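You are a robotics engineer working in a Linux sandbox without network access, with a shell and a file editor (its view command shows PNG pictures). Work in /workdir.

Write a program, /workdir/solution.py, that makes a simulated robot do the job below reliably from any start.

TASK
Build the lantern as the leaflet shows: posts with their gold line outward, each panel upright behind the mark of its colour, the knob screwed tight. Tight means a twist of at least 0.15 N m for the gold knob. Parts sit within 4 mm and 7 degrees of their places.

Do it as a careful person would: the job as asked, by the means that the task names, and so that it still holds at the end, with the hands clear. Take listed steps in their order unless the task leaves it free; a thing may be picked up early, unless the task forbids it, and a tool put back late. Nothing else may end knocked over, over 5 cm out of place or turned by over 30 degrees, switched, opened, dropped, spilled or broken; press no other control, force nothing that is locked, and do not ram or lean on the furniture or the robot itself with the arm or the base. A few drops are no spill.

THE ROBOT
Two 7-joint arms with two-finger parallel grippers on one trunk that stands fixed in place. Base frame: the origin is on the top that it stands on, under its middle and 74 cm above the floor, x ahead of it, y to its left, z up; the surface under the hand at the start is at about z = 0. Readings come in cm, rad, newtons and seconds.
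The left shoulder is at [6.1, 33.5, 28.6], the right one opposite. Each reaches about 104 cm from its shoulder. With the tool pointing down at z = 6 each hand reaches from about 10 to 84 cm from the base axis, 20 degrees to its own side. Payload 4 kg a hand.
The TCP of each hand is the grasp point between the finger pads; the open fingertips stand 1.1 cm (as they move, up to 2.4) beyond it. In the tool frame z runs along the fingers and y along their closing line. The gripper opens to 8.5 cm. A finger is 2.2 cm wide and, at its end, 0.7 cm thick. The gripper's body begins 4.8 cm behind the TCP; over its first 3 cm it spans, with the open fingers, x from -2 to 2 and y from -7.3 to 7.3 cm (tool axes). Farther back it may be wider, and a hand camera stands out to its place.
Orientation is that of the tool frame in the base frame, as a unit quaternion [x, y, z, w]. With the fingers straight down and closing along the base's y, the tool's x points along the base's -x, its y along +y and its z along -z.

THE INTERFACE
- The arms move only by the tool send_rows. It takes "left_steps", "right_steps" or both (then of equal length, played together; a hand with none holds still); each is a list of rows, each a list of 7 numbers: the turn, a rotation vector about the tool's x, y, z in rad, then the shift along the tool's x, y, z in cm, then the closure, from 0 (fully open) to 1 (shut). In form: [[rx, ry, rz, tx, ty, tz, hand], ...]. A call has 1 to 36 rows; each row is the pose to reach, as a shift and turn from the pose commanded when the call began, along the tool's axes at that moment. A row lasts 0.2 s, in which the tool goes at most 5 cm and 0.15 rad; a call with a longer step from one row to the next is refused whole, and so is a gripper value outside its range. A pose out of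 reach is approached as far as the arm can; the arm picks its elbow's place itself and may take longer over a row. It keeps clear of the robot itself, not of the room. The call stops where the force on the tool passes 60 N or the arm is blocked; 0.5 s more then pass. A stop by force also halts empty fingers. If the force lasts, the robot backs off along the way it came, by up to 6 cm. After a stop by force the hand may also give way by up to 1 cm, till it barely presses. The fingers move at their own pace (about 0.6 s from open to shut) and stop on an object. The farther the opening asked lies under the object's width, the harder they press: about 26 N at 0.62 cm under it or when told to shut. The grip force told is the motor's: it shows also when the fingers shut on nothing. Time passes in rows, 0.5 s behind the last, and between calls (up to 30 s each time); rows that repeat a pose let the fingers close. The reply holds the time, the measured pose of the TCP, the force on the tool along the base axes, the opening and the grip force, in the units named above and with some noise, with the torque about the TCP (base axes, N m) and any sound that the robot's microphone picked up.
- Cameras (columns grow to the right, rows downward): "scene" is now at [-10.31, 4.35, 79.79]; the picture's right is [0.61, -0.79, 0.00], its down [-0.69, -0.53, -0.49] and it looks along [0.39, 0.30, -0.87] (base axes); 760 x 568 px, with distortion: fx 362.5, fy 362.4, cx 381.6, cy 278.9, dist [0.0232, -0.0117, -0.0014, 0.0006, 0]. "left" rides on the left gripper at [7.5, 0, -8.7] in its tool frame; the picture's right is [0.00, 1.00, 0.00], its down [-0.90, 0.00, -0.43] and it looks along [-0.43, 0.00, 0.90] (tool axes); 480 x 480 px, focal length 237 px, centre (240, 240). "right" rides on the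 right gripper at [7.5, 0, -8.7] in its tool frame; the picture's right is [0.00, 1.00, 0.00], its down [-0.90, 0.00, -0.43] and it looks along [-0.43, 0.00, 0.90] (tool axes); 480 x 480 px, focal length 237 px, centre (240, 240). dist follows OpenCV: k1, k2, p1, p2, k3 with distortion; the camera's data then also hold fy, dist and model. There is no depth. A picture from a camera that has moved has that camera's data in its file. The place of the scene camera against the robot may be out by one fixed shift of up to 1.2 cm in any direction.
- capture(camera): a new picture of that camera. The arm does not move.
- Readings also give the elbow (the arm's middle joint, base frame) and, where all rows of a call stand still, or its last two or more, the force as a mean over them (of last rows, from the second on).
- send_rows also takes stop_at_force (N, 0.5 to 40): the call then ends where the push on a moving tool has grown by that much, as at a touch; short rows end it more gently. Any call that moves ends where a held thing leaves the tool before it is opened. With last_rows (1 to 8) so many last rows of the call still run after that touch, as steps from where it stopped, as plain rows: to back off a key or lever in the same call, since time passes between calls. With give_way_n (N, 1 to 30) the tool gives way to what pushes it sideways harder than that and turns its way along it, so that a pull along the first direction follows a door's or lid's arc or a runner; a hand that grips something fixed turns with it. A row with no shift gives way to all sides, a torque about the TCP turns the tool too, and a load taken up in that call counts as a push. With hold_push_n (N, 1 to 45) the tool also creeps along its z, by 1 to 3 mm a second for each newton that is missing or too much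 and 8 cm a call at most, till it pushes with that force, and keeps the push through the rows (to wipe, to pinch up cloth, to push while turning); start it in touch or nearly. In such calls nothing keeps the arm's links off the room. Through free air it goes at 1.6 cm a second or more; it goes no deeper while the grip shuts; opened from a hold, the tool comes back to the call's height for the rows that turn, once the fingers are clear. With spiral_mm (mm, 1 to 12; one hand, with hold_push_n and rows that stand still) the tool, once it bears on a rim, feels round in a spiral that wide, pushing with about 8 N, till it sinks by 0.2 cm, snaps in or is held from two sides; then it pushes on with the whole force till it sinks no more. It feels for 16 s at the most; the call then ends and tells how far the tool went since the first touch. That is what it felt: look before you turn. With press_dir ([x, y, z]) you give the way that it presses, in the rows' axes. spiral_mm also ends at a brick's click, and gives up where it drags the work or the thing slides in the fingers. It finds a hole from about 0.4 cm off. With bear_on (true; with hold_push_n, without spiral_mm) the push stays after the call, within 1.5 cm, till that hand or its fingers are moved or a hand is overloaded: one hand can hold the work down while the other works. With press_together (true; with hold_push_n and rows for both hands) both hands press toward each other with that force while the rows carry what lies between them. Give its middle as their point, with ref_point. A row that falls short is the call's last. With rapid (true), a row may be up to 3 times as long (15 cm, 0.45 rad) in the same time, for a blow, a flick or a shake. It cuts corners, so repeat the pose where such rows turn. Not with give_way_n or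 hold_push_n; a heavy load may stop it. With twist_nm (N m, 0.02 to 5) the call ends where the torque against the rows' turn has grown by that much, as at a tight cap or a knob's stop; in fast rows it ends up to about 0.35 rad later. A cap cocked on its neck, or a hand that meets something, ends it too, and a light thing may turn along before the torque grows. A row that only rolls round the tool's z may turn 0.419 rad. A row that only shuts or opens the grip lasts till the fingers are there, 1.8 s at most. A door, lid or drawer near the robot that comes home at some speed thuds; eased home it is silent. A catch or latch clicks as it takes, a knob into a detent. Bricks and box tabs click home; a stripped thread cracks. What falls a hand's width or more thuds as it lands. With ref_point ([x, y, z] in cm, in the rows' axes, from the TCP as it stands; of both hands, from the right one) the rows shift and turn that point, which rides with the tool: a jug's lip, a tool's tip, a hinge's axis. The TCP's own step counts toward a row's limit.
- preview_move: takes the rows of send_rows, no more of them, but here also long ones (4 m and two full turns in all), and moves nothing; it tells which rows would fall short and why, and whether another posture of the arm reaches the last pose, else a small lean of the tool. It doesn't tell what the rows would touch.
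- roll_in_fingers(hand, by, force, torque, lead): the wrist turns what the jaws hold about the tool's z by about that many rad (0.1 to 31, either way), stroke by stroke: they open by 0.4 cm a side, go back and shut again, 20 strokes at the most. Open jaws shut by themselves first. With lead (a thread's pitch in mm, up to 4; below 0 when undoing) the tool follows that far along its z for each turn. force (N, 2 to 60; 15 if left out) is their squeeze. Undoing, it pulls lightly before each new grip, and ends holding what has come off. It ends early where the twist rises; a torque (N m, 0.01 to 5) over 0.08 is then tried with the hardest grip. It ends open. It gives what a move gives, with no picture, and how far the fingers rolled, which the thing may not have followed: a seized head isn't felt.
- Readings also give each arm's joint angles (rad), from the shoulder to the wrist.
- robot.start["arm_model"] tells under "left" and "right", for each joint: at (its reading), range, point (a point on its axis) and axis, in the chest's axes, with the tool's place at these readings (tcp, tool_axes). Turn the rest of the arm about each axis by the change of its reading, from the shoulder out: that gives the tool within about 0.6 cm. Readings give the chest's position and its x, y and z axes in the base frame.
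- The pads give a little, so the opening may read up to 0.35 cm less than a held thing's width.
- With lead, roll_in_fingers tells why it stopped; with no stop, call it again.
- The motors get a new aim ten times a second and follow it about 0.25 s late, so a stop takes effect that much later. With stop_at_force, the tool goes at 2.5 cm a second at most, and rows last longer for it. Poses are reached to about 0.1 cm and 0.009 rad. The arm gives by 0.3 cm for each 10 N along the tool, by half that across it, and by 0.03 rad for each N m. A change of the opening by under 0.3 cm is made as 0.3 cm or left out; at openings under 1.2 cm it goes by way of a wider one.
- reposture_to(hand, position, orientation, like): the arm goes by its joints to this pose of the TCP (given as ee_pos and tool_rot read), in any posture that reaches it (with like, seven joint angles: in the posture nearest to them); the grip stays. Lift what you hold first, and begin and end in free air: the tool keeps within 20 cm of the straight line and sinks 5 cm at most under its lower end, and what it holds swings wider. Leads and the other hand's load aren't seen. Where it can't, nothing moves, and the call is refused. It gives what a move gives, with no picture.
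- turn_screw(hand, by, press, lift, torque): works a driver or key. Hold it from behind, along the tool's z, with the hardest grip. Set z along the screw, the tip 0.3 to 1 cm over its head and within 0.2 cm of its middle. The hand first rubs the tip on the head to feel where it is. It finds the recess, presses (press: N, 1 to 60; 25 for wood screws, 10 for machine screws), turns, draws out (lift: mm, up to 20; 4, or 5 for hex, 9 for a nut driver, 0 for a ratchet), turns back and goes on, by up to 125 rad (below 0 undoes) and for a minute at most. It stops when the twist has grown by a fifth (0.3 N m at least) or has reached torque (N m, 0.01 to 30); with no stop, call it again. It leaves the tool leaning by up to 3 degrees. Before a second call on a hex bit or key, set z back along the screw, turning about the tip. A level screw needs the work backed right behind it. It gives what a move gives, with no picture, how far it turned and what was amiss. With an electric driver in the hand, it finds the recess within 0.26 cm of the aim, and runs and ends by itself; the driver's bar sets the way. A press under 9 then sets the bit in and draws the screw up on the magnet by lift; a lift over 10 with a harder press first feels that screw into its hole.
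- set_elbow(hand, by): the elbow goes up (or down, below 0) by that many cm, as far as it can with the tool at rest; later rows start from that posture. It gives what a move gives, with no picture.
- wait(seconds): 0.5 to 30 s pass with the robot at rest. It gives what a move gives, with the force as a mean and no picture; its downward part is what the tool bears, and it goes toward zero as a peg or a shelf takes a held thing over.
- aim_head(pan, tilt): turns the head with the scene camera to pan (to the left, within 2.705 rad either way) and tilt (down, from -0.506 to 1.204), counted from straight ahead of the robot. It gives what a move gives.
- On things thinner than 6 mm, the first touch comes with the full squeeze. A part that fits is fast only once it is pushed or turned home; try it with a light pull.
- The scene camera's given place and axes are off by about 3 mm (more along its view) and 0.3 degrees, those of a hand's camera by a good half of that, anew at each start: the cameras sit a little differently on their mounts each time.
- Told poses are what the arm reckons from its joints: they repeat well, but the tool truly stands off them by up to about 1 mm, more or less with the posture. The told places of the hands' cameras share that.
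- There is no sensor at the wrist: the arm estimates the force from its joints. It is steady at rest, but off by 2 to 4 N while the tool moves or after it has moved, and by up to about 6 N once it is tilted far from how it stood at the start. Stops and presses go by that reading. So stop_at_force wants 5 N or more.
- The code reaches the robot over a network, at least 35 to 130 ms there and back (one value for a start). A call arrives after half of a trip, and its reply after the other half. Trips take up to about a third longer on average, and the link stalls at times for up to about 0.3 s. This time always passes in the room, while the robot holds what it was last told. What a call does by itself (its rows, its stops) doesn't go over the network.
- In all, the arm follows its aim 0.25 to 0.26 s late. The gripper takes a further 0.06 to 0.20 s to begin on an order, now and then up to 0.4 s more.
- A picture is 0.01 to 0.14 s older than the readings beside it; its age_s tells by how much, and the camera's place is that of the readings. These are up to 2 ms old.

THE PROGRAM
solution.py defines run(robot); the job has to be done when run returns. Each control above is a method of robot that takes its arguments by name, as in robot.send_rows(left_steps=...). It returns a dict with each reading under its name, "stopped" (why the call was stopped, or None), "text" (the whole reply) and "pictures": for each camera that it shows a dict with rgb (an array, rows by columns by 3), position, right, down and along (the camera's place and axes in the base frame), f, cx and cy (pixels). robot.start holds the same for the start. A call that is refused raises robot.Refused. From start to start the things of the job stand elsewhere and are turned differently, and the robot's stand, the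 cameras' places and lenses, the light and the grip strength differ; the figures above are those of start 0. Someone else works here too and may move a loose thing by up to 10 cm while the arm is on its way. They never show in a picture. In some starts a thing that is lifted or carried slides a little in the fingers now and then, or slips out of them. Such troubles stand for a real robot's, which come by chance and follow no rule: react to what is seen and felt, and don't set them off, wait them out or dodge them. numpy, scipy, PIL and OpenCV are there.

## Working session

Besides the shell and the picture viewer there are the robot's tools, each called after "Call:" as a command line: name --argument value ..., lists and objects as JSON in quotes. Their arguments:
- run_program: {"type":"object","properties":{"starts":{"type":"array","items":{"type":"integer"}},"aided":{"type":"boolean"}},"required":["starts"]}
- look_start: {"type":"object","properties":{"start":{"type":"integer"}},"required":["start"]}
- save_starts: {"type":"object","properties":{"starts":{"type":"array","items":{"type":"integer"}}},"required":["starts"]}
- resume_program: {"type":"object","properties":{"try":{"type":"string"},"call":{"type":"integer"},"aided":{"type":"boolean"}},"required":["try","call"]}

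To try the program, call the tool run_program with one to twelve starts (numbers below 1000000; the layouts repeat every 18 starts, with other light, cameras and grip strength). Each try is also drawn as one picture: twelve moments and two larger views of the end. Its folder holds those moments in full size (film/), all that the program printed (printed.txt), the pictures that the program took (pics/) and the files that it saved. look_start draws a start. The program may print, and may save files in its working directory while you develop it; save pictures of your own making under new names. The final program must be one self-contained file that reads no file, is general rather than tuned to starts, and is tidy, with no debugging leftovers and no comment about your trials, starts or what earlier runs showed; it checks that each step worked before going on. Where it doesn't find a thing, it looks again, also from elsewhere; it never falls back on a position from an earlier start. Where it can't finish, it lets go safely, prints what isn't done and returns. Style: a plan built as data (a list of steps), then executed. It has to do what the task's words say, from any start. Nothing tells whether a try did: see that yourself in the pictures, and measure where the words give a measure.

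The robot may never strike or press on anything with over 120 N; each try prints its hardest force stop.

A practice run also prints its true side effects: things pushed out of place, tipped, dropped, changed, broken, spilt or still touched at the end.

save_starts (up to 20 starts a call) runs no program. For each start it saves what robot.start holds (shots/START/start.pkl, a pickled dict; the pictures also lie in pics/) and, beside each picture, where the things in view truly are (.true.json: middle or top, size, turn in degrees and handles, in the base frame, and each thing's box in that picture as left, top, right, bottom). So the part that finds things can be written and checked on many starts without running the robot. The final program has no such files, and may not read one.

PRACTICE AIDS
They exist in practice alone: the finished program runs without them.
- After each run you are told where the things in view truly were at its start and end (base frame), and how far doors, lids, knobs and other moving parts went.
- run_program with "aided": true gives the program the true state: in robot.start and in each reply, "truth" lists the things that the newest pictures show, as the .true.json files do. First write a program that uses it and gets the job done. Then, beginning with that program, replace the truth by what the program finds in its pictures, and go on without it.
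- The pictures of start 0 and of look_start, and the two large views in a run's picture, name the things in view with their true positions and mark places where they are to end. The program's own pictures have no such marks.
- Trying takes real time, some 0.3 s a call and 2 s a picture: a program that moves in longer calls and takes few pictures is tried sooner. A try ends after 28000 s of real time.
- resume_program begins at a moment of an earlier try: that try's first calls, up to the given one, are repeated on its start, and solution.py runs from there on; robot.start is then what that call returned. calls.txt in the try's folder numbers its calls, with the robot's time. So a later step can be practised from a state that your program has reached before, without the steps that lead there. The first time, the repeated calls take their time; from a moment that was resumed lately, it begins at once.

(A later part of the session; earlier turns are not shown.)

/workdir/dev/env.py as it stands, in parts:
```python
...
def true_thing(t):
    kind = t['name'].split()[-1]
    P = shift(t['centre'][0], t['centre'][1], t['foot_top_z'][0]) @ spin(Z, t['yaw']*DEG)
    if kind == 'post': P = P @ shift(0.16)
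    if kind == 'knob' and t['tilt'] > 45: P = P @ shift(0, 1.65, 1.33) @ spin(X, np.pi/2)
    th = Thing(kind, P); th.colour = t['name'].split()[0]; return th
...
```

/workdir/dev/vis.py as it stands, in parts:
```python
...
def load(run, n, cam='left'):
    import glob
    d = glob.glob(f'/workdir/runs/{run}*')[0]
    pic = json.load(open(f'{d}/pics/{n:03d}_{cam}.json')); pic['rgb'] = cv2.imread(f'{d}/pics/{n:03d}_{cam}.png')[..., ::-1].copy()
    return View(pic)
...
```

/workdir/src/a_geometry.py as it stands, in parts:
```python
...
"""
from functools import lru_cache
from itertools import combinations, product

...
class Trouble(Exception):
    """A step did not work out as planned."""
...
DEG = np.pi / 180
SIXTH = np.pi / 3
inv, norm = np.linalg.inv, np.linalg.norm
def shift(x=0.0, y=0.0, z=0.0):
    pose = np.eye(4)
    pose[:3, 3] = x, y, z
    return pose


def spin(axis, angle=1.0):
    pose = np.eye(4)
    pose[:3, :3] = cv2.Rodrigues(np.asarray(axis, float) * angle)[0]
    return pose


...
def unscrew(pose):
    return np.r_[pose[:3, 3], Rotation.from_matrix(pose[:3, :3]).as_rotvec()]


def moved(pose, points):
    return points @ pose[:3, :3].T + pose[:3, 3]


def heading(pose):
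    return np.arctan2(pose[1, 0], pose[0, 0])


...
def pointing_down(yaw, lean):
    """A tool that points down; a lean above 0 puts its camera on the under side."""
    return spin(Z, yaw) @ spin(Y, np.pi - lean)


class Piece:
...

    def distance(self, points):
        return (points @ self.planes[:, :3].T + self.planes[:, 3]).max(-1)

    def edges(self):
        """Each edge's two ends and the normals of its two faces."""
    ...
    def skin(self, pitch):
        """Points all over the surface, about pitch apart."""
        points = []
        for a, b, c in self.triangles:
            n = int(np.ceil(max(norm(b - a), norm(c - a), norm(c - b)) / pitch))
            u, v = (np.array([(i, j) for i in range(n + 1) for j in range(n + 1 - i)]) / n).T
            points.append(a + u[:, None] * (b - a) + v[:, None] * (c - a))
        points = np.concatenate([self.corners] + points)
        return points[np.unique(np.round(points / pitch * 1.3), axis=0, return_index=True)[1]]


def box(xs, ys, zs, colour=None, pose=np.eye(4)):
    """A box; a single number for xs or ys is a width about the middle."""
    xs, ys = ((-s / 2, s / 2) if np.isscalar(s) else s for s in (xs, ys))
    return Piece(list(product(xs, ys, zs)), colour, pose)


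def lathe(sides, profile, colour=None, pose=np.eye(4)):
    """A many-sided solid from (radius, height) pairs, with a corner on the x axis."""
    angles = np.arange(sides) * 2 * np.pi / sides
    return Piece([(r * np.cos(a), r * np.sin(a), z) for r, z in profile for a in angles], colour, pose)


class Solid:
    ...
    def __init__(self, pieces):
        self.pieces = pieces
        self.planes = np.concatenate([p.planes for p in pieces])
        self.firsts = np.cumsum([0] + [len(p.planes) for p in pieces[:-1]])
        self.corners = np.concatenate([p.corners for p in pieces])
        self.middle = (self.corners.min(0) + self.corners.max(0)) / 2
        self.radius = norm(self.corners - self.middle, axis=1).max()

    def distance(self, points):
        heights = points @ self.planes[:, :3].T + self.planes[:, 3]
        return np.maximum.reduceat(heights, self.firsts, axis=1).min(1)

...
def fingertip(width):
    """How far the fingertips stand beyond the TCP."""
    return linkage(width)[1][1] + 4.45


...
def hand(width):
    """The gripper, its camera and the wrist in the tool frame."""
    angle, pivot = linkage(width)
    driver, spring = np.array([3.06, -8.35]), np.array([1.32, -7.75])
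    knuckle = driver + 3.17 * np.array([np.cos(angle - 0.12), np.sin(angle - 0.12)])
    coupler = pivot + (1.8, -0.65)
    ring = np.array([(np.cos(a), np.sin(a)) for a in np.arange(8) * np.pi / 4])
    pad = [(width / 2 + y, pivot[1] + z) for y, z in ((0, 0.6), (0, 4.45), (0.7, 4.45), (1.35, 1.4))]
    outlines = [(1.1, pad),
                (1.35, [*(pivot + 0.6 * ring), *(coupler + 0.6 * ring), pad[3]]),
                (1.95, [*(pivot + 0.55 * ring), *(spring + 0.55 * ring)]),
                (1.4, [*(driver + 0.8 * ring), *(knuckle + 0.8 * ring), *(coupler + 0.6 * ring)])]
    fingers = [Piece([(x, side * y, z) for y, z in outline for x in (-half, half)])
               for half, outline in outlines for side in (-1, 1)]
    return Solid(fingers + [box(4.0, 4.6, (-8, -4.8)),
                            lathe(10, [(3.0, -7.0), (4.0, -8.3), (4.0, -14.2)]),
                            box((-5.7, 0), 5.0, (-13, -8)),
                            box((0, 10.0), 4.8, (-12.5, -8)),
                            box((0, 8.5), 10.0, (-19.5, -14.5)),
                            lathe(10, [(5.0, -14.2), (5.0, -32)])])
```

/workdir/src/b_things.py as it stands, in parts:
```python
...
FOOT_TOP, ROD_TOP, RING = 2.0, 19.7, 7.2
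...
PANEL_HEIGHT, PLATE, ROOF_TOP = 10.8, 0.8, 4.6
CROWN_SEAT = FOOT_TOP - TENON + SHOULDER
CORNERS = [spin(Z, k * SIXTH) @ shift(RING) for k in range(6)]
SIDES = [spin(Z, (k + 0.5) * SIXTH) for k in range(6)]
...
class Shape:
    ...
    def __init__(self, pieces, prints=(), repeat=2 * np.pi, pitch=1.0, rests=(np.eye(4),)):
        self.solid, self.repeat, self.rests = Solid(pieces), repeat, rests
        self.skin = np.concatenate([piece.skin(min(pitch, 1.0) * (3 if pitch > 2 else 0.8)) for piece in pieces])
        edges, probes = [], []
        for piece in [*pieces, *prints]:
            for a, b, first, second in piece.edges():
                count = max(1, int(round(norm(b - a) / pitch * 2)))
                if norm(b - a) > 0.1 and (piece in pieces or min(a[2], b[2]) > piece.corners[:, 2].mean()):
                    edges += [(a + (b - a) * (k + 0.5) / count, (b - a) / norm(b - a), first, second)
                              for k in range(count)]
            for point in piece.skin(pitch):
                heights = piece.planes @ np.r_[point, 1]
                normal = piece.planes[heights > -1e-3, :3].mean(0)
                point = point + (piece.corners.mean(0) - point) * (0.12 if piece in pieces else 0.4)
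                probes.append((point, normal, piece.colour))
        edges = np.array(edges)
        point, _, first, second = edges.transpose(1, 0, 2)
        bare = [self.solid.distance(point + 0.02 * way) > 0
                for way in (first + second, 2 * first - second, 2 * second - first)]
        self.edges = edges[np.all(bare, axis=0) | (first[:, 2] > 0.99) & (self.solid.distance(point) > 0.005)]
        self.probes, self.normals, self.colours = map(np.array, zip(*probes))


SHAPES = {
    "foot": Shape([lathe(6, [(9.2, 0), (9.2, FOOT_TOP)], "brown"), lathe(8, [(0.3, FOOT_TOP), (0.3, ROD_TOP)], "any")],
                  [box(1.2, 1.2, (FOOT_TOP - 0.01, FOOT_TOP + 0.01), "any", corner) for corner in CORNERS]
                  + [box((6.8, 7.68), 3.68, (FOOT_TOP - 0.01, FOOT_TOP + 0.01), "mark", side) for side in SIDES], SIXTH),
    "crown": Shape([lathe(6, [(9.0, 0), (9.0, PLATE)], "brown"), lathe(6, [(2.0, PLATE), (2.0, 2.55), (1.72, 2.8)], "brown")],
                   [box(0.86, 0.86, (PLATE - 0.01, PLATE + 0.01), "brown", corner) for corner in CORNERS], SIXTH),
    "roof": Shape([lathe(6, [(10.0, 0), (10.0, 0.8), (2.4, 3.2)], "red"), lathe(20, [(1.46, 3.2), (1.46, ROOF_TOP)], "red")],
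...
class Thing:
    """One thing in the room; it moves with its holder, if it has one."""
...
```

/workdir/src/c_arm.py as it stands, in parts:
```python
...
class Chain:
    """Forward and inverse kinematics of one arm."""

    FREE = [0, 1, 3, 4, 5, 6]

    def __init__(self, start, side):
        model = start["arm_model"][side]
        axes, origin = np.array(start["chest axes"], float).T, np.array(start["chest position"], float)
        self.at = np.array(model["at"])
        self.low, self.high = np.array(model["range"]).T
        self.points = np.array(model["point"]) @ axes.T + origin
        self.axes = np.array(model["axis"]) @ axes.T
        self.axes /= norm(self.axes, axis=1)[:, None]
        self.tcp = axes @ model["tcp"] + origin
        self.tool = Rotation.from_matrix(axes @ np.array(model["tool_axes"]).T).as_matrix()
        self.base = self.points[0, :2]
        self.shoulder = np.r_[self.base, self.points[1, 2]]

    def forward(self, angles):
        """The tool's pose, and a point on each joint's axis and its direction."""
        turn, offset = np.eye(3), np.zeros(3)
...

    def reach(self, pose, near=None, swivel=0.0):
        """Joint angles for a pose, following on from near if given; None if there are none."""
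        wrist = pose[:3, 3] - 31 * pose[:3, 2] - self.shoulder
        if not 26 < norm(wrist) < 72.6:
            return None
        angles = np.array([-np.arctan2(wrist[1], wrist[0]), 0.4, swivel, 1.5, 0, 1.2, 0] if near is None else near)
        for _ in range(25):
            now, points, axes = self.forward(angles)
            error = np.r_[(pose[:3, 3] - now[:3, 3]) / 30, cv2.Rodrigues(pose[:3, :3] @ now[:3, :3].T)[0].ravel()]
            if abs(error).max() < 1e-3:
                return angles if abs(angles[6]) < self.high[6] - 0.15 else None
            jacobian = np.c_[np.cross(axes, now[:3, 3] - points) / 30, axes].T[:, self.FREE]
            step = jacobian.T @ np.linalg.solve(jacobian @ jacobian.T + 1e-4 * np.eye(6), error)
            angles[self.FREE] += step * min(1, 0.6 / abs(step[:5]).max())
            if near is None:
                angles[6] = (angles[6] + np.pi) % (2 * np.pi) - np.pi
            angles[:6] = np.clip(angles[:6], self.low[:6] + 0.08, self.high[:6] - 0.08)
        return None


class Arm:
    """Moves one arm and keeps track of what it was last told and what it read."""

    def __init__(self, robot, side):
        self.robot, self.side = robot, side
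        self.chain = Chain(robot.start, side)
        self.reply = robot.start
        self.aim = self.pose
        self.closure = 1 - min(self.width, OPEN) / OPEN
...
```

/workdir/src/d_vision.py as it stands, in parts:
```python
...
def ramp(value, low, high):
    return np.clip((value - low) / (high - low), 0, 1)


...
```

View /workdir/dev/a.png

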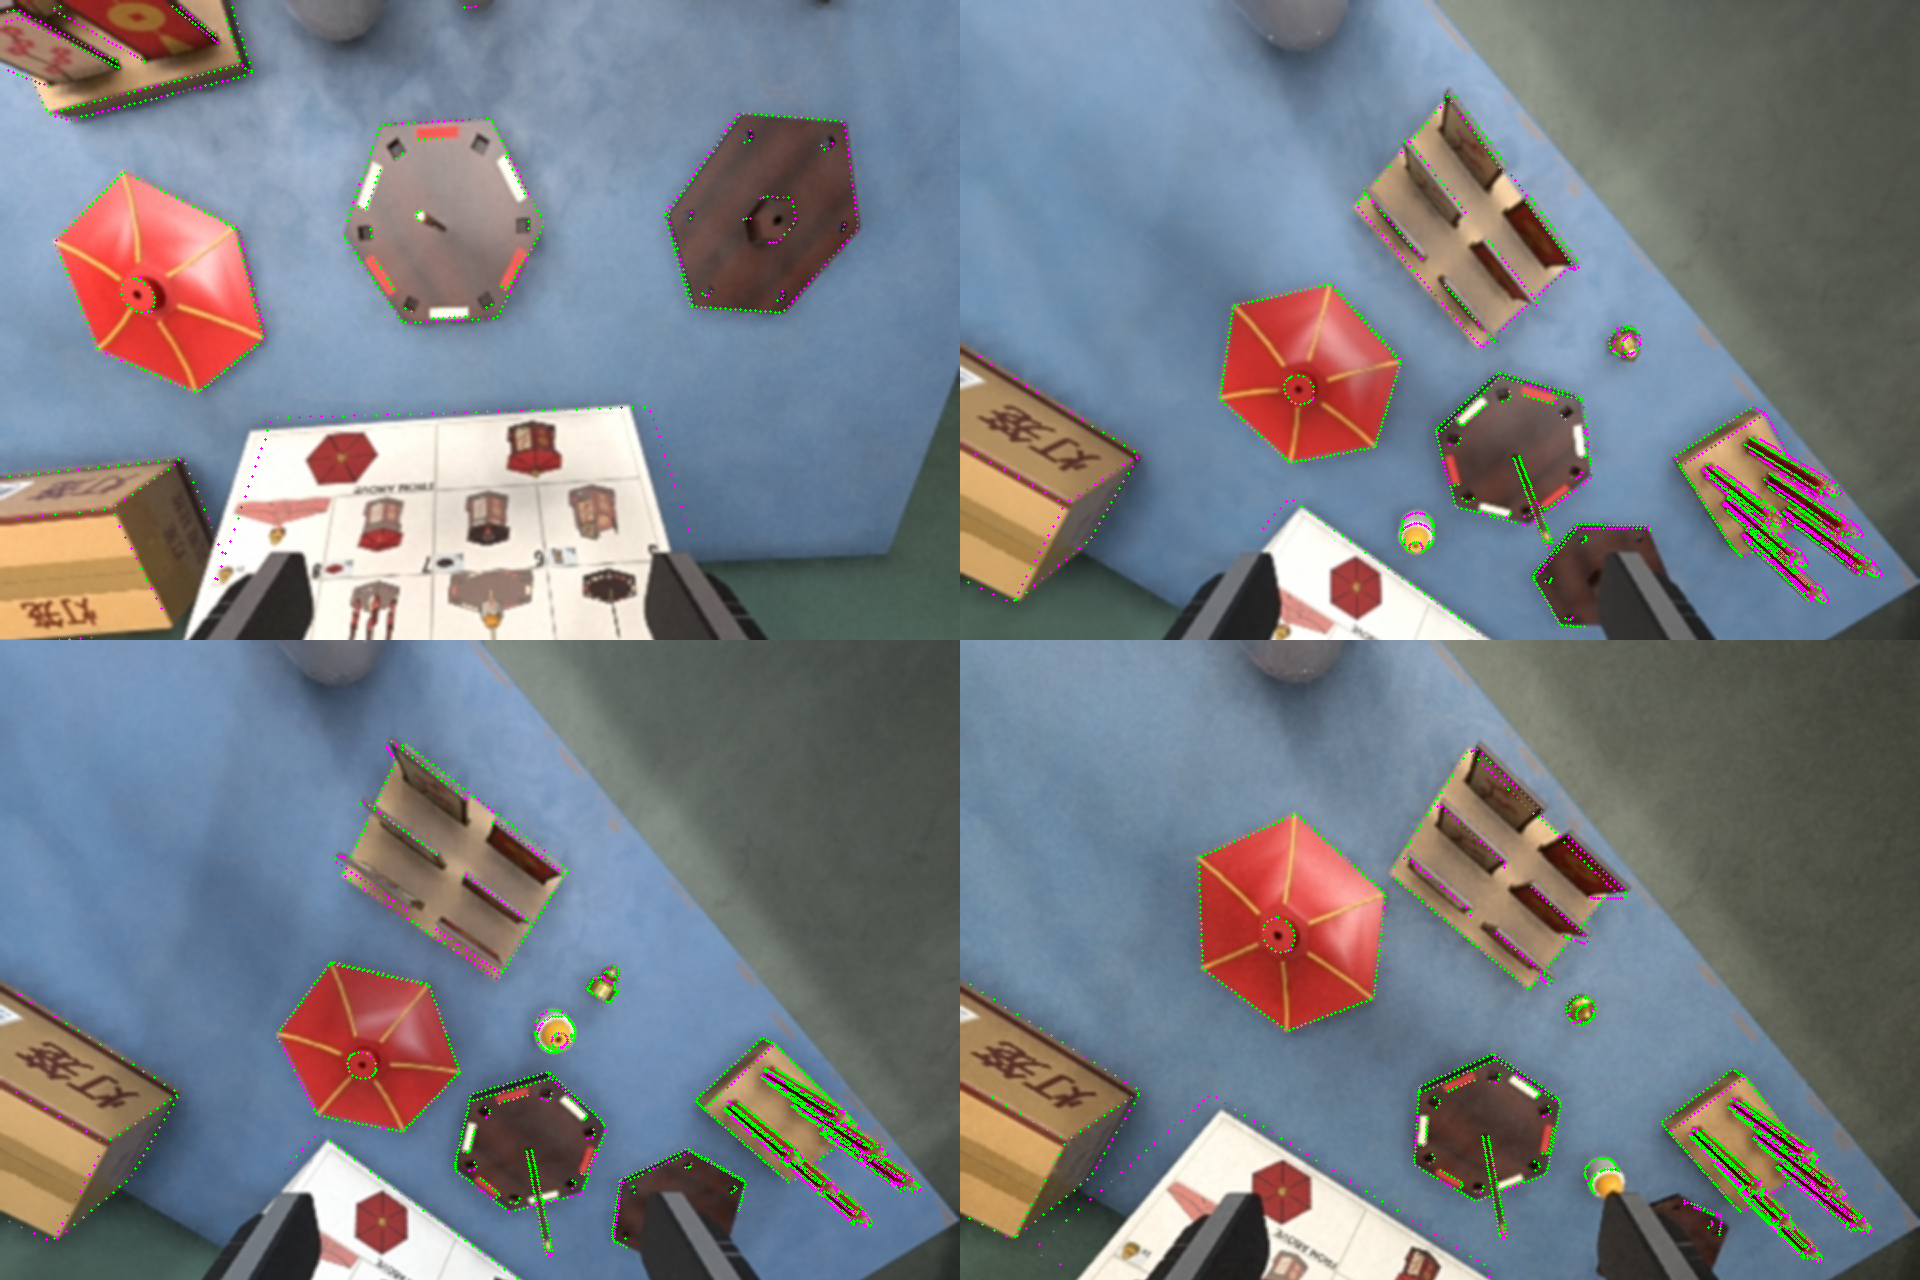

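```bash
cd /workdir/src
python - <<'E'
s=open('b_things.py').read()
old=s[s.index("        edges, probes = [], []"):s.index("SHAPES = {")]
new='''        lines = [edge for piece in pieces for edge in piece.edges()]
        lines += [(a, b, Z, -Z) for piece in prints for a, b, *faces in piece.edges() if np.max(faces, axis=0)[2] > 0.99]
        edges = np.array([(a + (b - a) * part, (b - a) / norm(b - a), first, second) for a, b, first, second in lines
                          for part in np.linspace(0, 1, 2 * int(norm(b - a) / pitch * 2 + 1) + 1)[1::2]])
        point, _, first, second = edges.transpose(1, 0, 2)
        bare = [self.solid.distance(point + 0.02 * way) > 0 for way in (first + second, 2 * first - second, 2 * second - first)]
        self.edges = edges[np.all(bare, axis=0) | ((first * second).sum(1) < -0.99)]
        probes = []
        for piece in [*pieces, *prints]:
            for point in piece.skin(pitch):
                normal = piece.planes[piece.planes @ np.r_[point, 1] > -1e-3, :3].mean(0)
                inward = (piece.corners.mean(0) - point) * (0.12 if piece in pieces else 0.4)
                probes.append((point + inward, normal, piece.colour))
        self.probes, self.normals, self.colours = map(np.array, zip(*probes))


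'''
s=s.replace(old,new)
s=s.replace("(FOOT_TOP - 0.01, FOOT_TOP + 0.01)","(FOOT_TOP - 0.02, FOOT_TOP)").replace("(PLATE - 0.01, PLATE + 0.01)","(PLATE - 0.02, PLATE)")
open('b_things.py','w').write(s)
s=open('a_geometry.py').read()
s=s.replace('''    def distance(self, points):
        heights = points @ self.planes[:, :3].T + self.planes[:, 3]
        return np.maximum.reduceat(heights, self.firsts, axis=1).min(1)
''','''    def distances(self, points):
        """From each point to each piece."""
        return np.maximum.reduceat(points @ self.planes[:, :3].T + self.planes[:, 3], self.firsts, axis=1)
''').replace('''    def distance(self, points):
        return (points @ self.planes[:, :3].T + self.planes[:, 3]).max(-1)

''','').replace('''        self.middle = (self.corners.min(0) + self.corners.max(0)) / 2
        self.radius = norm(self.corners - self.middle, axis=1).max()
''','''        self.first_corners = np.cumsum([0] + [len(p.corners) for p in pieces[:-1]])
        self.low, self.high = self.corners.min(0), self.corners.max(0)
        self.middle = (self.low + self.high) / 2
        self.radius = norm(self.corners - self.middle, axis=1).max()
''').replace("lathe(10, [(3.0, -7.0), (4.0, -8.3), (4.0, -14.2)])","lathe(12, [(2.2, -6.5), (3.9, -9.5), (3.9, -14.2)])")
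s=s.replace("from functools import lru_cache\n","from collections import namedtuple\nfrom copy import copy\nfrom functools import lru_cache\n")
open('a_geometry.py','w').write(s)
s=open('b_things.py').read()
s=s.replace("bare = [self.solid.distance(point + 0.02 * way) > 0 for way in (first + second, 2 * first - second, 2 * second - first)]","bare = [self.solid.distances(point + 0.02 * way).min(1) > 0\n                for way in (first + second, 2 * first - second, 2 * second - first)]")
open('b_things.py','w').write(s)
E
cat > e_plan.py <<'E'
# ---------------------------------------------------------------- planning grips and paths

Handling = namedtuple("Handling", "width opening rise yaws leans spots")
Grasp = namedtuple("Grasp", "pose cost")
Move = namedtuple("Move", "cost part goal grasp pick_angles place_angles")

# Per kind: its width in the fingers, their opening beforehand, how high it is lifted straight up, the ways
# the fingers may close and lean in degrees, and spots (sideways, lowest finger corner, fingertip overhang).
HANDLING = {
    "foot": Handling(0.6, 3.0, 1.5, range(0, 360, 30), (0, -15, 15, -30, 30), [(0, 15.5, 1.0)]),
    "lamp": Handling(3.85, 5.8, 5.0, range(0, 360, 20), (0, 20, -20, 36, 40, -56, -62), [(0, 0.35, 1.0)]),
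    "post": Handling(1.55, 3.0, 15.5, (90, 270), (0, 10, -10, 18, -18, 25, -25, 32, -32, 40, -40),
                     [(-0.16, 9.7, 1.0), (-0.16, 10.4, 1.0)]),
    "panel": Handling(0.4, 2.0, 12.5, (0, 180), (0, 10, -10, 18, -18, 25, -25, 32, -32, 40, -40),
                      [(0, 8.5, 1.0), (0.6, 8.8, 1.0), (-0.6, 8.8, 1.0)]),
    "crown": Handling(3.45, 5.5, 4.0, range(0, 360, 60), (0, 12, -12, 24, -24, -36, -46, -55, -62), [(0, 1.05, 0.8)]),
    "roof": Handling(2.9, 5.0, 4.0, range(0, 360, 30), (0, 12, -12, -24, -36), [(0, 3.42, 0.7)]),
    "knob": Handling(2.75, 4.6, 5.0, range(0, 360, 30), (0, 45, -45), [(0, 0.22, 0.45)]),
}
BACK_OFF = 7.0
NEEDED = np.array([0.12] * 2 + [0.3] * 6 + [0.4, 0.6, 0.6, 0.6, 0.8, 0.8])


@lru_cache(None)
def grasps(kind):
    """The tool's poses on a part, in the part's own frame."""
    handling = HANDLING[kind]
    found = []
    for yaw, lean, (index, (side, floor, overhang)) in product(handling.yaws, handling.leans, enumerate(handling.spots)):
        height = floor + overhang * np.cos(lean * DEG) + 1.1 * abs(np.sin(lean * DEG))
        pose = shift(side, 0, height) @ pointing_down(yaw * DEG, lean * DEG) @ shift(z=overhang - fingertip(handling.width))
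        found.append(Grasp(pose, (lean / 25) ** 2 + 0.5 * (index > 0)))
    return found


def tube(a, b, radius):
    """Points on an upright or slanting column from a to b."""
    ring = [radius * np.array([np.cos(angle), np.sin(angle), 0]) for angle in np.arange(12) * np.pi / 6]
    return (np.linspace(a, b, int(norm(np.subtract(b, a)) / 2) + 2)[:, None] + ring).reshape(-1, 3)


class Space:
    """The room that the things and the robot's own parts leave for the arm."""

    def __init__(self, chain, fixed, things):
        self.chain = chain
        self.points = np.concatenate([fixed] + [moved(thing.pose, thing.shape.skin) for thing in things])
        self.tall = self.points[self.points[:, 2] > 10][::3]

    def gaps(self, pose, solid, extra=np.zeros((0, 3))):
        """The room round each piece of a solid, up to 4 cm."""
        near = self.points[norm(self.points - moved(pose, solid.middle), axis=1) < solid.radius + 4]
        local = moved(inv(pose), np.r_[near, extra])
        local = local[((local > solid.low - 4) & (local < solid.high + 4)).all(1)]
        above_table = np.minimum.reduceat(moved(pose, solid.corners)[:, 2], solid.first_corners)
        return np.minimum(solid.distances(local).min(0, initial=4), above_table)

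    def arm_gaps(self, angles, width, load=None):
        """The room round the hand's pieces, and the least room round the forearm and the load."""
        pose, joints, _ = self.chain.forward(angles)
        upper_arm = tube(joints[1], joints[3], 5.5)
        forearm = np.linspace(joints[3], joints[5], 7)[1:]
        tall = self.tall[norm(self.tall - forearm[3], axis=1) < 25]
        rest = min(norm(tall[:, None] - forearm, axis=2).min(initial=10), forearm[:, 2].min()) - 5
        if load:
            rest = min(rest, self.gaps(pose @ load[1], load[0].shape.solid, upper_arm).min())
        return self.gaps(pose, hand(width), upper_arm), rest

    def strain(self, angles):
        """How awkward a posture is: near the joints' ends, stretched out or with a straight wrist."""
        room = np.minimum(angles - self.chain.low, self.chain.high - angles)
        return 3 * (ramp(room, 0.45, 0.1) ** 2).sum() + 3 * ramp(abs(angles[5]), 0.45, 0.1) + abs(angles[2])

    def follow(self, stops, near=None):
        """The best posture at the first of some (pose, opening) stops from which the arm can go to all: (cost, angles)."""
        crowding = 0
        for pose, width in stops:
            ratio = self.gaps(pose, hand(width)) / NEEDED
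            if ratio.min() < 1:
                return np.inf, None
            crowding = max(crowding, 2 * (ramp(ratio, 3, 1) ** 2).sum())
        best = np.inf, None
        for swivel in (0, 0.5, -0.5, 1.0, -1.0) if near is None else (0,):
            if crowding + abs(swivel) >= best[0]:
                break
            first = self.chain.reach(stops[0][0], near, swivel)
            postures = [first] if first is None else [self.chain.reach(pose, first) for pose, _ in stops]
            if any(angles is None for angles in postures):
                continue
            cost = crowding + max(map(self.strain, postures)) + max(abs(angles - first).max() for angles in postures)
            ends = [self.arm_gaps(postures[i], stops[i][1]) for i in (0, -1)]
            if cost < best[0] and all(rest > 1 and (gaps > NEEDED * 0.5).all() for gaps, rest in ends):
                best = cost, first
        return best

    def access(self, pose, handling, rise):
        """Cost and posture for coming to a pose with open fingers and for lifting the part from there."""
        if pose[2, 2] > -0.3 or norm(pose[:3, 3] - 31 * pose[:3, 2] - self.chain.shoulder) > 72.6:
            return np.inf, None
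        return self.follow([(pose @ shift(z=-back), handling.opening) for back in (0, 2, 4, BACK_OFF)]
                           + [(shift(z=up) @ pose, handling.width) for up in (0, 1.5, rise / 2, rise)])

    def route(self, start, goal, width, load):
        """Postures that lead clear of everything from one posture to another."""
        def room(angles):
            gaps, rest = self.arm_gaps(angles, width, load)
            return min(gaps.min(), rest)

        def exits(angles):
            pose = self.chain.forward(angles)[0]
            out = pose[:2, 3] - self.chain.base
            ways = [shift(*(out * (42 / norm(out) - 1) * pull), up) for up, pull in product((5, 12, 20, 28), (0, 0.3, 0.7))]
            return [angles] + [q for q in (self.chain.reach(way @ pose, angles) for way in ways) if q is not None]

        ends = [(self.chain.forward(angles)[0][:3, 3], room(angles)) for angles in (start, goal)]

        @lru_cache(None)
        def clear(i, j):
            a, b = nodes[i], nodes[j]
            count = int(abs(b - a) @ (60, 60, 30, 45, 25, 30, 10) / 4) + 2
            for angles in np.random.default_rng(0).permutation(np.linspace(a, b, count)):
                place = self.chain.forward(angles)[0][:3, 3]
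                if room(angles) < min(3, *(min(0.7 * gap, gap - 0.1) + 0.1 * norm(place - end) for end, gap in ends)):
                    return False
            return True

        if abs(goal - start).max() < 1e-3:
            return []
        outs, ins = exits(start), exits(goal)
        nodes = outs + ins
        paths = [list(dict.fromkeys((0, i, j, len(outs)))) for i, j in product(range(len(outs)), range(len(outs), len(nodes)))]
        paths.sort(key=lambda path: sum(norm((nodes[i] - nodes[j])[:4]) + 0.1 for i, j in zip(path, path[1:])))
        for path in paths:
            if all(clear(i, j) for i, j in zip(path, path[1:])):
                return [nodes[i] for i in path[1:]]
        raise Trouble("there is no clear way for the arm")
E
cat > /workdir/dev/t7.py <<'E'
exec(open('/workdir/dev/env.py').read())
exec(compile(open('/workdir/src/e_plan.py').read(),'e_plan','exec'))
keep=pickle.load(open('/workdir/dev/keep.pkl','rb'))
def layout(s):
    T={}
    for f in glob.glob(f'/workdir/shots/{s}/pics/*.true.json')+glob.glob(f'/workdir/shots/{s+18}/pics/*.true.json'):
        for t in json.load(open(f))['things']: T[(t['name'],tuple(t['centre']))]=t
    th=[true_thing(t) for t in T.values()]
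    for k,r in (('post','post rack'),('panel','panel rack')):
        c=[t for t in th if t.kind==k]
        P=shift(*np.mean([t.place for t in c],0)[:2])@spin(Z,heading(c[0].pose)); th.append(Thing(r,P))
    if s in keep: th+=[Thing(k,p) for k,p in keep[s] if k=='leaflet' or (k in('knob','carton') and k not in [t.kind for t in th])]
    return th
for s in map(int,sys.argv[1:]):
    st=pickle.load(open(f'/workdir/shots/{s}/start.pkl','rb')); ch=Chain(st,'left'); th=layout(s)
    fixed=np.r_[tube((6,33,0),(6,33,33),5.2),tube((0,0,0),(-16,0,75),4.5),box((-11,9),8,(0,15)).skin(2),tube((24,-13,34),(24,-13,70),9)]
    foot=[t for t in th if t.kind=='foot'][0]; t0=time.time()
    def costs(part, goals, entry, built):
        H=HANDLING[part.kind]; G=grasps(part.kind)
        sp=Space(ch,fixed,[t for t in th if t is not part]); sp2=Space(ch,fixed,[t for t in th if t is not part]+built)
        return sp,sp2,H,G
    def ends(parts, places, entry, built):
        H=HANDLING[parts[0].kind]; G=grasps(parts[0].kind)
        A=np.array([[Space(ch,fixed,[t for t in th if t is not p]).access(p.pose@g.pose,H,H.rise)[0]+g.cost for g in G] for p in parts])
        sp=Space(ch,fixed,[t for t in th if t not in parts]+built)
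        B=np.array([[min(sp.access(v@g.pose,H,entry)[0] for v in pl) if np.isfinite(A[:,i]).any() else np.inf for i,g in enumerate(G)] for pl in places])
        C=(A[:,None]+B[None]); M=np.minimum(C.min(2),999); r,c=linear_sum_assignment(M)
        lean=lambda g: int(round(np.degrees(np.arcsin(-g.pose[2,0]))))
        return ' '.join('%.0f@%d'%(M[i,j],lean(G[C[i,j].argmin()])) for i,j in zip(r,c))
    F=foot.pose; of=lambda k:[t for t in th if t.kind==k]
    out=['lamp '+ends(of('lamp'),[[F@shift(z=2)@spin(Z,a) for a in np.arange(0,6.28,.7)]],20,[])]
    built=[Thing('lamp',F@shift(z=2))]; th=[t for t in th if t.kind!='lamp']
    out.append('posts '+ends(of('post'),[[F@c@shift(z=.6)] for c in CORNERS],15.5,built))
    built+=[Thing('post',F@c@shift(z=.6)) for c in CORNERS]; th=[t for t in th if t.kind!='post']
    out.append('panels '+ends(of('panel'),[[F@c@shift(6.235,0,2)@spin(Z,a) for a in (np.pi/2,-np.pi/2)] for c in SIDES],14.5,built))
    th=[t for t in th if t.kind!='panel']
    out.append('crown '+ends(of('crown'),[[F@shift(z=CROWN_SEAT)@spin(Z,k*SIXTH) for k in range(6)]],9.5,built))
    out.append('roof '+ends(of('roof'),[[F@shift(z=CROWN_SEAT+.8)@spin(Z,k*SIXTH) for k in range(6)]],8.5,built))
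    print(s,'r=%.0f'%norm(foot.place[:2]-ch.base),'%.0fs'%(time.time()-t0),' | '.join(out),flush=True)
E
cd /workdir/dev; export OMP_NUM_THREADS=1 OPENBLAS_NUM_THREADS=1; (timeout 550 python t7.py 0 1 5 7 > o1.txt 2>&1 &  timeout 550 python t7.py 9 2 6 15 > o2.txt 2>&1; wait); cat o1.txt o2.txt
```

```text
0 r=20 68s lamp 6@40 | posts 4@10 2@18 2@25 3@-10 999@0 3@25 | panels 8@25 5@-25 8@25 5@18 6@25 5@18 | crown 1@24 | roof 1@12
1 r=45 56s lamp 5@36 | posts 1@-18 1@-18 2@0 1@-18 2@-18 2@0 | panels 2@10 3@25 2@10 3@25 2@10 4@25 | crown 0@0 | roof 1@12
5 r=59 52s lamp 4@36 | posts 1@-18 1@-18 4@0 5@-32 1@-10 7@0 | panels 3@-10 6@-18 2@10 3@25 2@10 3@25 | crown 1@-12 | roof 1@0
7 r=52 41s lamp 999@0 | posts 2@-18 1@-18 1@-10 999@0 1@-18 1@-18 | panels 2@10 3@25 2@10 3@25 3@-10 5@18 | crown 1@-12 | roof 1@12
9 r=69 50s lamp 4@40 | posts 999@0 1@-18 2@0 999@0 999@0 1@-10 | panels 3@25 999@0 2@25 3@25 2@-10 3@-25 | crown 4@-46 | roof 1@-12
2 r=50 58s lamp 4@40 | posts 999@0 1@-18 999@0 1@-18 1@-18 1@-10 | panels 3@25 5@25 3@18 4@25 3@18 4@25 | crown 0@0 | roof 1@0
6 r=50 58s lamp 3@40 | posts 1@-18 999@0 1@-10 999@0 1@-18 999@0 | panels 4@18 4@25 3@18 4@25 2@10 4@-25 | crown 999@0 | roof 1@12
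15 r=53 67s lamp 3@40 | posts 1@-18 1@-10 2@0 1@-18 1@-18 3@10 | panels 2@10 3@25 3@10 3@25 3@10 2@10 | crown 1@-24 | roof 1@12
```

```bash
cd /workdir/dev; cat > t8.py <<'E'
exec(open('/workdir/dev/env.py').read())
for s in (1,5):
    st=pickle.load(open(f'/workdir/shots/{s}/start.pkl','rb')); ch=Chain(st,'left')
    T,P,A=ch.forward(np.zeros(7)); print(T,P,A,sep='\n')
E
python t8.py | head -20
```

```text
[[ -1.      0.     -0.      5.946]
 [ -0.     -1.     -0.     32.867]
 [ -0.     -0.      1.    133.036]
 [  0.      0.      0.      1.   ]]
[[  5.973  33.001  15.74 ]
 [  5.971  33.542  28.57 ]
 [  5.969  34.181  49.611]
 [  5.964  33.538  70.649]
 [  5.964  32.896  91.491]
 [  5.961  32.875 102.086]
 [  5.954  32.86  118.836]]
[[ 0.  0. -1.]
 [-0.  1.  0.]
 [-0.  0.  1.]
 [-0.  1.  0.]
 [ 0. -0.  1.]
 [-0.  1.  0.]
 [-0. -0.  1.]]
[[ -1.      0.     -0.      5.972]
 [ -0.     -1.      0.     32.863]
```

```bash
cd /workdir/src
python - <<'E'
s=open('c_arm.py').read()
old=s[s.index("    def reach(self"):s.index("class Arm:")]
new='''    def postures(self, pose, swivel):
        """Joint angles for a pose with the third joint at swivel, the links' small side offsets left out."""
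        wrist = pose[:3, 3] - self.links[2] * pose[:3, 2] - self.shoulder
        upper, lower = self.links[:2]
        bend = np.arccos(np.clip((wrist @ wrist - upper ** 2 - lower ** 2) / (2 * upper * lower), -1, 1))
        ahead, aside = lower * np.sin(bend) * np.cos(swivel), lower * np.sin(bend) * np.sin(swivel)
        out = wrist[0] ** 2 + wrist[1] ** 2 - aside ** 2
        if out < 25 or not 0.3 < bend < self.high[3]:
            return []
        swing = np.arctan2(aside, out ** 0.5) - np.arctan2(wrist[1], wrist[0])
        pitch = np.arctan2(out ** 0.5, wrist[2]) - np.arctan2(ahead, upper + lower * np.cos(bend))
        rest = (spin(Z, -swing) @ spin(Y, pitch) @ spin(Z, swivel) @ spin(Y, bend)).T[:3, :3] @ pose[:3, :3]
        both = [np.array([swing, pitch, swivel, bend, np.arctan2(flip * rest[1, 2], flip * rest[0, 2]),
                          flip * np.arccos(np.clip(rest[2, 2], -1, 1)), np.arctan2(-flip * rest[2, 1], flip * rest[2, 0])])
                for flip in (1, -1)]
        return [angles for angles in both if (abs(angles) < self.high - 0.09).all() and abs(swing) < 2.4]

    def reach(self, pose, near):
        """The posture for a pose that follows on from a near one, or None."""
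        return next((angles for angles in self.postures(pose, near[2]) if abs(angles - near).max() < 1.3), None)

    def exact(self, pose, angles):
        """Corrects a posture for the links' side offsets."""
        for _ in range(3):
            now, points, axes = self.forward(angles)
            error = np.r_[(pose - now)[:3, 3] / 30, unscrew(pose @ inv(now))[3:]]
            jacobian = np.c_[np.cross(axes, now[:3, 3] - points) / 30, axes].T
            angles = angles + jacobian.T @ np.linalg.solve(jacobian @ jacobian.T + 1e-3 * np.eye(6), error)
        return angles


'''
s=s.replace(old,new).replace('''    FREE = [0, 1, 3, 4, 5, 6]

''','').replace('''        self.shoulder = np.r_[self.base, self.points[1, 2]]
''','''        self.shoulder = np.r_[self.base, self.points[1, 2]]
        upright, points, _ = self.forward(np.zeros(7))
        self.links = np.diff([*points[1::2, 2], upright[2, 3]])
''')
open('c_arm.py','w').write(s)

s=open('b_things.py').read()
s=s.replace("        self.skin = np.concatenate([piece.skin(min(pitch, 1.0) * (3 if pitch > 2 else 0.8)) for piece in pieces])\n",
"        self.skin = thinned(np.concatenate([piece.skin(max(pitch, 0.9)) for piece in pieces]), 0.5)\n")
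open('b_things.py','w').write(s)
s=open('a_geometry.py').read()
s=s.replace('''        points = np.concatenate([self.corners] + points)
        return points[np.unique(np.round(points / pitch * 1.3), axis=0, return_index=True)[1]]
''','''        return thinned(np.concatenate([self.corners] + points), pitch / 1.3)
''').replace('''def heading(pose):''','''def thinned(points, pitch):
    return points[np.unique(np.round(points / pitch), axis=0, return_index=True)[1]]


def heading(pose):''')
open('a_geometry.py','w').write(s)

s=open('e_plan.py').read()
old=s[s.index("    def arm_gaps("):s.index("    def route(")]
new='''    def room(self, angles, width, load=None):
        """The least room round the hand, and round the forearm and the load."""
        pose, joints, _ = self.chain.forward(angles)
        upper_arm = tube(joints[1], joints[3], 5.5)
        forearm = np.linspace(joints[3], joints[5], 7)[1:]
        tall = self.tall[norm(self.tall - forearm[3], axis=1) < 25]
        rest = min(norm(tall[:, None] - forearm, axis=2).min(initial=10), forearm[:, 2].min()) - 5
        if load:
            rest = min(rest, self.gaps(pose @ load[1], load[0].shape.solid, upper_arm).min())
        return self.gaps(pose, hand(width), upper_arm).min(), rest

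    def strain(self, angles):
        """How awkward a posture is: near the joints' ends, twisted, or with a straight wrist."""
        spare = np.minimum(angles - self.chain.low, self.chain.high - angles)
        return (3 * (ramp(spare, 0.45, 0.1) ** 2).sum() + 3 * ramp(abs(angles[5]), 0.45, 0.1)
                + abs(angles[2]) + ramp(abs(angles[4]), 1.2, 2.5))

    def follow(self, stops):
        """Cost and best posture at the first of some (pose, opening) stops, for going on to all the others."""
        options = []
        for swivel in (0, 0.4, -0.4, 0.8, -0.8, 1.2, -1.2):
            for first in self.chain.postures(stops[0][0], swivel):
                postures = [self.chain.reach(pose, first) for pose, _ in stops]
                if all(angles is not None for angles in postures):
                    options.append((max(map(self.strain, postures)) + abs(np.array(postures) - first).max(), postures))
            if options and min(cost for cost, _ in options) < abs(swivel) + 0.6:
                break
        crowding = 0
        for pose, width in stops if options else ():
            ratio = self.gaps(pose, hand(width)) / NEEDED
            if ratio.min() < 1:
                return np.inf, None
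            crowding = max(crowding, 2 * (ramp(ratio, 3, 1) ** 2).sum())
        for cost, postures in sorted(options, key=lambda option: option[0]):
            rooms = [self.room(self.chain.exact(stops[i][0], postures[i]), stops[i][1]) for i in (0, -1)]
            if (np.array(rooms) > (0.05, 1)).all():
                return cost + crowding, postures[0]
        return np.inf, None

    def access(self, pose, handling, rise):
        """Cost and posture for coming to a pose with open fingers and for lifting the part from there."""
        if pose[2, 2] > -0.3:
            return np.inf, None
        return self.follow([(pose @ shift(z=-back), handling.opening) for back in (0, 2.5, BACK_OFF)]
                           + [(shift(z=up) @ pose, handling.width) for up in (0, rise / 3, rise)])

'''
s=s.replace(old,new)
s=s.replace('''        def room(angles):
            gaps, rest = self.arm_gaps(angles, width, load)
            return min(gaps.min(), rest)
''','''        def room(angles):
            return min(self.room(angles, width, load))
''')
s+='''

def choose_move(parts, places, drop, space_without):
    """The best next move such that every part still gets one of the places; None if there is none.

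    Each place is a list of equally good poses; the part comes down to it from drop above.
    """
    handling, options = HANDLING[parts[0].kind], grasps(parts[0].kind)
    spaces, goals = [space_without(part) for part in parts], np.array(places)
    base = np.array([grasp.cost for grasp in options])
    picks, puts = np.zeros((len(parts), len(options))), np.zeros((*goals.shape[:2], len(options)))
    known = {}

    def access(index, pose, rise):
        key = index, rise, (pose.round(2) + 0.0).tobytes()
        if key not in known:
            known[key] = spaces[index].access(pose, handling, rise)
        return known[key]

    while True:
        total = (picks[:, None, None] + puts + base).reshape(len(parts), len(places), -1)
        moves, settled = [], True
        for i, j in zip(*linear_sum_assignment(np.minimum(total.min(2), 1e3))):
            variant, k = divmod(total[i, j].argmin(), len(options))
            if np.isinf(total[i, j].min()):
                continue
            picks[i, k], pick = access(i, parts[i].pose @ options[k].pose, handling.rise)
            if pick is not None:
                puts[j, variant, k], place = access(0, goals[j, variant] @ options[k].pose, drop)
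                moves.append(Move(picks[i, k] + puts[j, variant, k] + base[k], parts[i], goals[j, variant],
                                  options[k].pose, pick, place))
            settled &= picks[i, k] + puts[j, variant, k] + base[k] < total[i, j].min() + 0.5
        if settled:
            return sorted(moves, key=lambda move: move.cost)
'''
open('e_plan.py','w').write(s)
s=open('/workdir/dev/t7.py').read()
old=s[s.index("    def costs("):s.index("    F=foot.pose")]
new='''    def ends(parts, places, entry, built):
        M=choose_move(parts,places,entry,lambda p: Space(ch,fixed,[t for t in th if t is not p]+built))
        lean=lambda g: int(round(np.degrees(np.arcsin(-g[2,0]))))
        return ' '.join('%.0f@%d'%(m.cost,lean(m.grasp)) for m in M)+' X'*(len(parts)-len(M))
'''
s=s.replace(old,new).replace("np.arange(0,6.28,.7)","np.arange(0,360,20)*DEG")
open('/workdir/dev/t7.py','w').write(s)
E
cd /workdir/dev; export OMP_NUM_THREADS=1 OPENBLAS_NUM_THREADS=1; (timeout 550 python t7.py 0 1 2 3 4 5 6 7 8 > o1.txt 2>&1 &  timeout 550 python t7.py 9 10 11 12 13 14 15 16 17 > o2.txt 2>&1; wait); cat o1.txt o2.txt
```

```text
0 r=20 12s lamp 6@40 | posts 2@18 2@18 3@25 3@-10 4@10 X | panels 5@-25 5@-25 5@18 6@25 7@25 8@25 | crown 1@24 | roof 1@12
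1 r=45 11s lamp 4@36 | posts 1@-18 1@-18 2@-18 2@0 2@-10 3@-18 | panels 2@10 2@10 2@10 3@25 3@25 4@25 | crown 0@0 | roof 1@12
2 r=50 12s lamp 3@40 | posts 1@-10 1@-18 1@-18 1@-18 X X X X | panels 2@18 3@25 3@18 3@25 4@25 5@25 | crown 0@0 | roof 1@-12
3 r=48 12s lamp 4@40 | posts 1@-10 1@-18 1@-18 2@-18 X X X X | panels 2@10 2@10 3@25 3@25 X X X X | crown 1@-12 | roof 2@12
4 r=48 13s lamp 4@40 | posts 1@-10 1@-18 1@-18 2@-10 X X X X | panels 2@10 3@10 3@10 3@25 4@25 X X | crown  X X | roof 1@12
5 r=59 10s lamp 3@40 | posts 1@-10 1@-18 1@-18 4@0 4@-18 6@0 | panels 2@10 3@25 3@25 3@10 3@25 4@-10 | crown 1@-12 | roof 1@12
6 r=50 11s lamp 3@40 | posts 1@-10 1@-18 1@-18 X X X X X X | panels 2@18 2@10 4@25 4@25 4@25 5@-25 | crown  X X | roof 1@12
7 r=52 10s lamp  X | posts 1@-18 1@-18 1@-10 2@-18 2@-18 X | panels 2@10 3@10 3@25 3@25 4@10 5@18 | crown 1@-12 | roof 1@12
8 r=52 10s lamp 3@40 | posts 1@-10 1@-18 1@-18 1@-18 2@-18 3@-10 | panels 2@10 2@10 3@25 3@25 3@25 3@10 | crown 1@-24 | roof 1@-12
9 r=69 10s lamp 4@40 | posts 1@-10 1@-18 2@0 X X X | panels 2@-10 3@25 3@25 3@-25 3@25 X | crown 4@-46 | roof 1@12
10 r=48 10s lamp 3@40 | posts 1@-10 1@-18 1@-18 1@-18 2@0 2@-18 | panels 3@18 3@25 3@25 5@25 5@25 | crown 1@-12 | roof 1@12
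11 r=55 11s lamp 3@40 | posts 1@-10 1@-18 1@-18 1@-18 2@10 2@0 | panels 2@10 3@25 3@18 3@25 4@25 4@25 | crown 1@-24 | roof 1@-12
12 r=45 11s lamp 3@40 | posts 1@-18 1@18 1@-18 2@-10 2@-18 X X | panels 3@18 3@25 3@10 4@25 5@25 | crown  X X | roof 1@12
13 r=47 10s lamp 4@40 | posts 1@-10 1@-18 1@-18 1@-18 2@-18 3@-18 | panels 2@18 3@10 3@10 4@25 | crown 1@-24 | roof 1@12
14 r=47 10s lamp 3@40 | posts 1@-10 1@-18 1@-18 1@-18 2@-18 3@-10 | panels 3@-10 3@25 3@25 4@25 5@25 5@25 | crown 1@-24 | roof 1@12
15 r=53 12s lamp 3@40 | posts 1@-10 1@-18 1@-18 2@-18 2@0 2@10 | panels 2@10 2@10 2@10 3@25 3@25 3@10 | crown 1@-24 | roof 1@12
16 r=42 10s lamp 3@40 | posts 1@-18 1@-18 2@-18 2@-10 2@-18 3@-10 | panels 2@10 2@18 3@10 3@25 4@25 | crown 1@-12 | roof 1@-12
17 r=53 10s lamp 3@40 | posts 1@-18 1@-18 1@0 1@-18 2@-18 2@10 | panels 3@25 3@25 3@10 4@25 | crown 1@-12 | roof 1@12
```

```bash
cd /workdir/dev; python - <<'E'
import json
for s in (2,20,38,6,24,42):
    print(s,[(t['name'][8:12],t['centre'][:2],t['yaw']) for t in json.load(open(f'/workdir/shots/{s}/pics/000_scene.true.json'))['things'] if t['name'][-4:] in ('foot','rown','lamp','roof')])
E
sed -i "s/+glob.glob(f'\/workdir\/shots\/{s+18}\/pics\/\*.true.json')//" t7.py; export OMP_NUM_THREADS=1 OPENBLAS_NUM_THREADS=1; (timeout 550 python t7.py 2 3 4 > o1.txt 2>&1 &  timeout 550 python t7.py 6 12 > o2.txt 2>&1; wait); cat o1.txt o2.txt
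```

```text
2 [('foot', [54.1, 48.0], 44.0), ('lamp', [40.2, 50.8], -42.0), ('crow', [65.2, 67.3], -122.0), ('roof', [41.9, 30.8], 134.0)]
20 [('foot', [54.1, 48.0], 44.0), ('lamp', [40.2, 50.8], -42.0), ('crow', [65.2, 67.3], -122.0), ('roof', [41.9, 30.8], 134.0)]
38 [('foot', [54.1, 48.0], 44.0), ('lamp', [40.2, 50.8], -42.0), ('crow', [65.2, 67.3], -122.0), ('roof', [41.9, 30.8], 134.0)]
6 [('foot', [53.4, 48.0], 1.0), ('lamp', [37.7, 60.4], -148.0), ('crow', [76.4, 64.5], -131.0), ('roof', [37.7, 22.1], 43.0)]
24 [('foot', [53.4, 48.0], 1.0), ('lamp', [37.7, 60.4], -148.0), ('crow', [76.4, 64.4], -131.0), ('roof', [37.7, 22.1], 43.0)]
42 [('foot', [53.4, 48.0], 1.0), ('lamp', [37.7, 60.4], -148.0), ('crow', [76.4, 64.5], -131.0), ('roof', [37.7, 22.1], 43.0)]
2 r=50 11s lamp 3@40 | posts 1@-10 1@-18 1@-18 1@-18 2@-10 3@0 | panels 2@18 3@25 3@18 3@25 4@25 5@25 | crown 0@0 | roof 1@-12
3 r=48 10s lamp 4@40 | posts 1@-10 1@-18 1@-18 2@-18 2@-18 2@-10 | panels 2@10 2@10 2@10 3@25 3@25 3@18 | crown 1@-12 | roof 2@12
4 r=48 12s lamp 4@40 | posts 1@-10 1@-18 1@-18 2@-10 2@-18 4@0 | panels 2@10 3@10 3@10 4@25 4@25 4@25 | crown 0@0 | roof 1@12
6 r=50 10s lamp 3@40 | posts 1@-10 1@-18 1@-18 2@-10 2@-10 3@-10 | panels 2@18 2@10 4@25 4@25 4@25 5@-25 | crown 1@12 | roof 1@12
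12 r=45 10s lamp 3@40 | posts 1@18 1@-18 1@-18 2@-18 2@-10 3@-18 | panels 3@18 3@25 3@10 4@25 5@25 | crown 0@0 | roof 1@12
```

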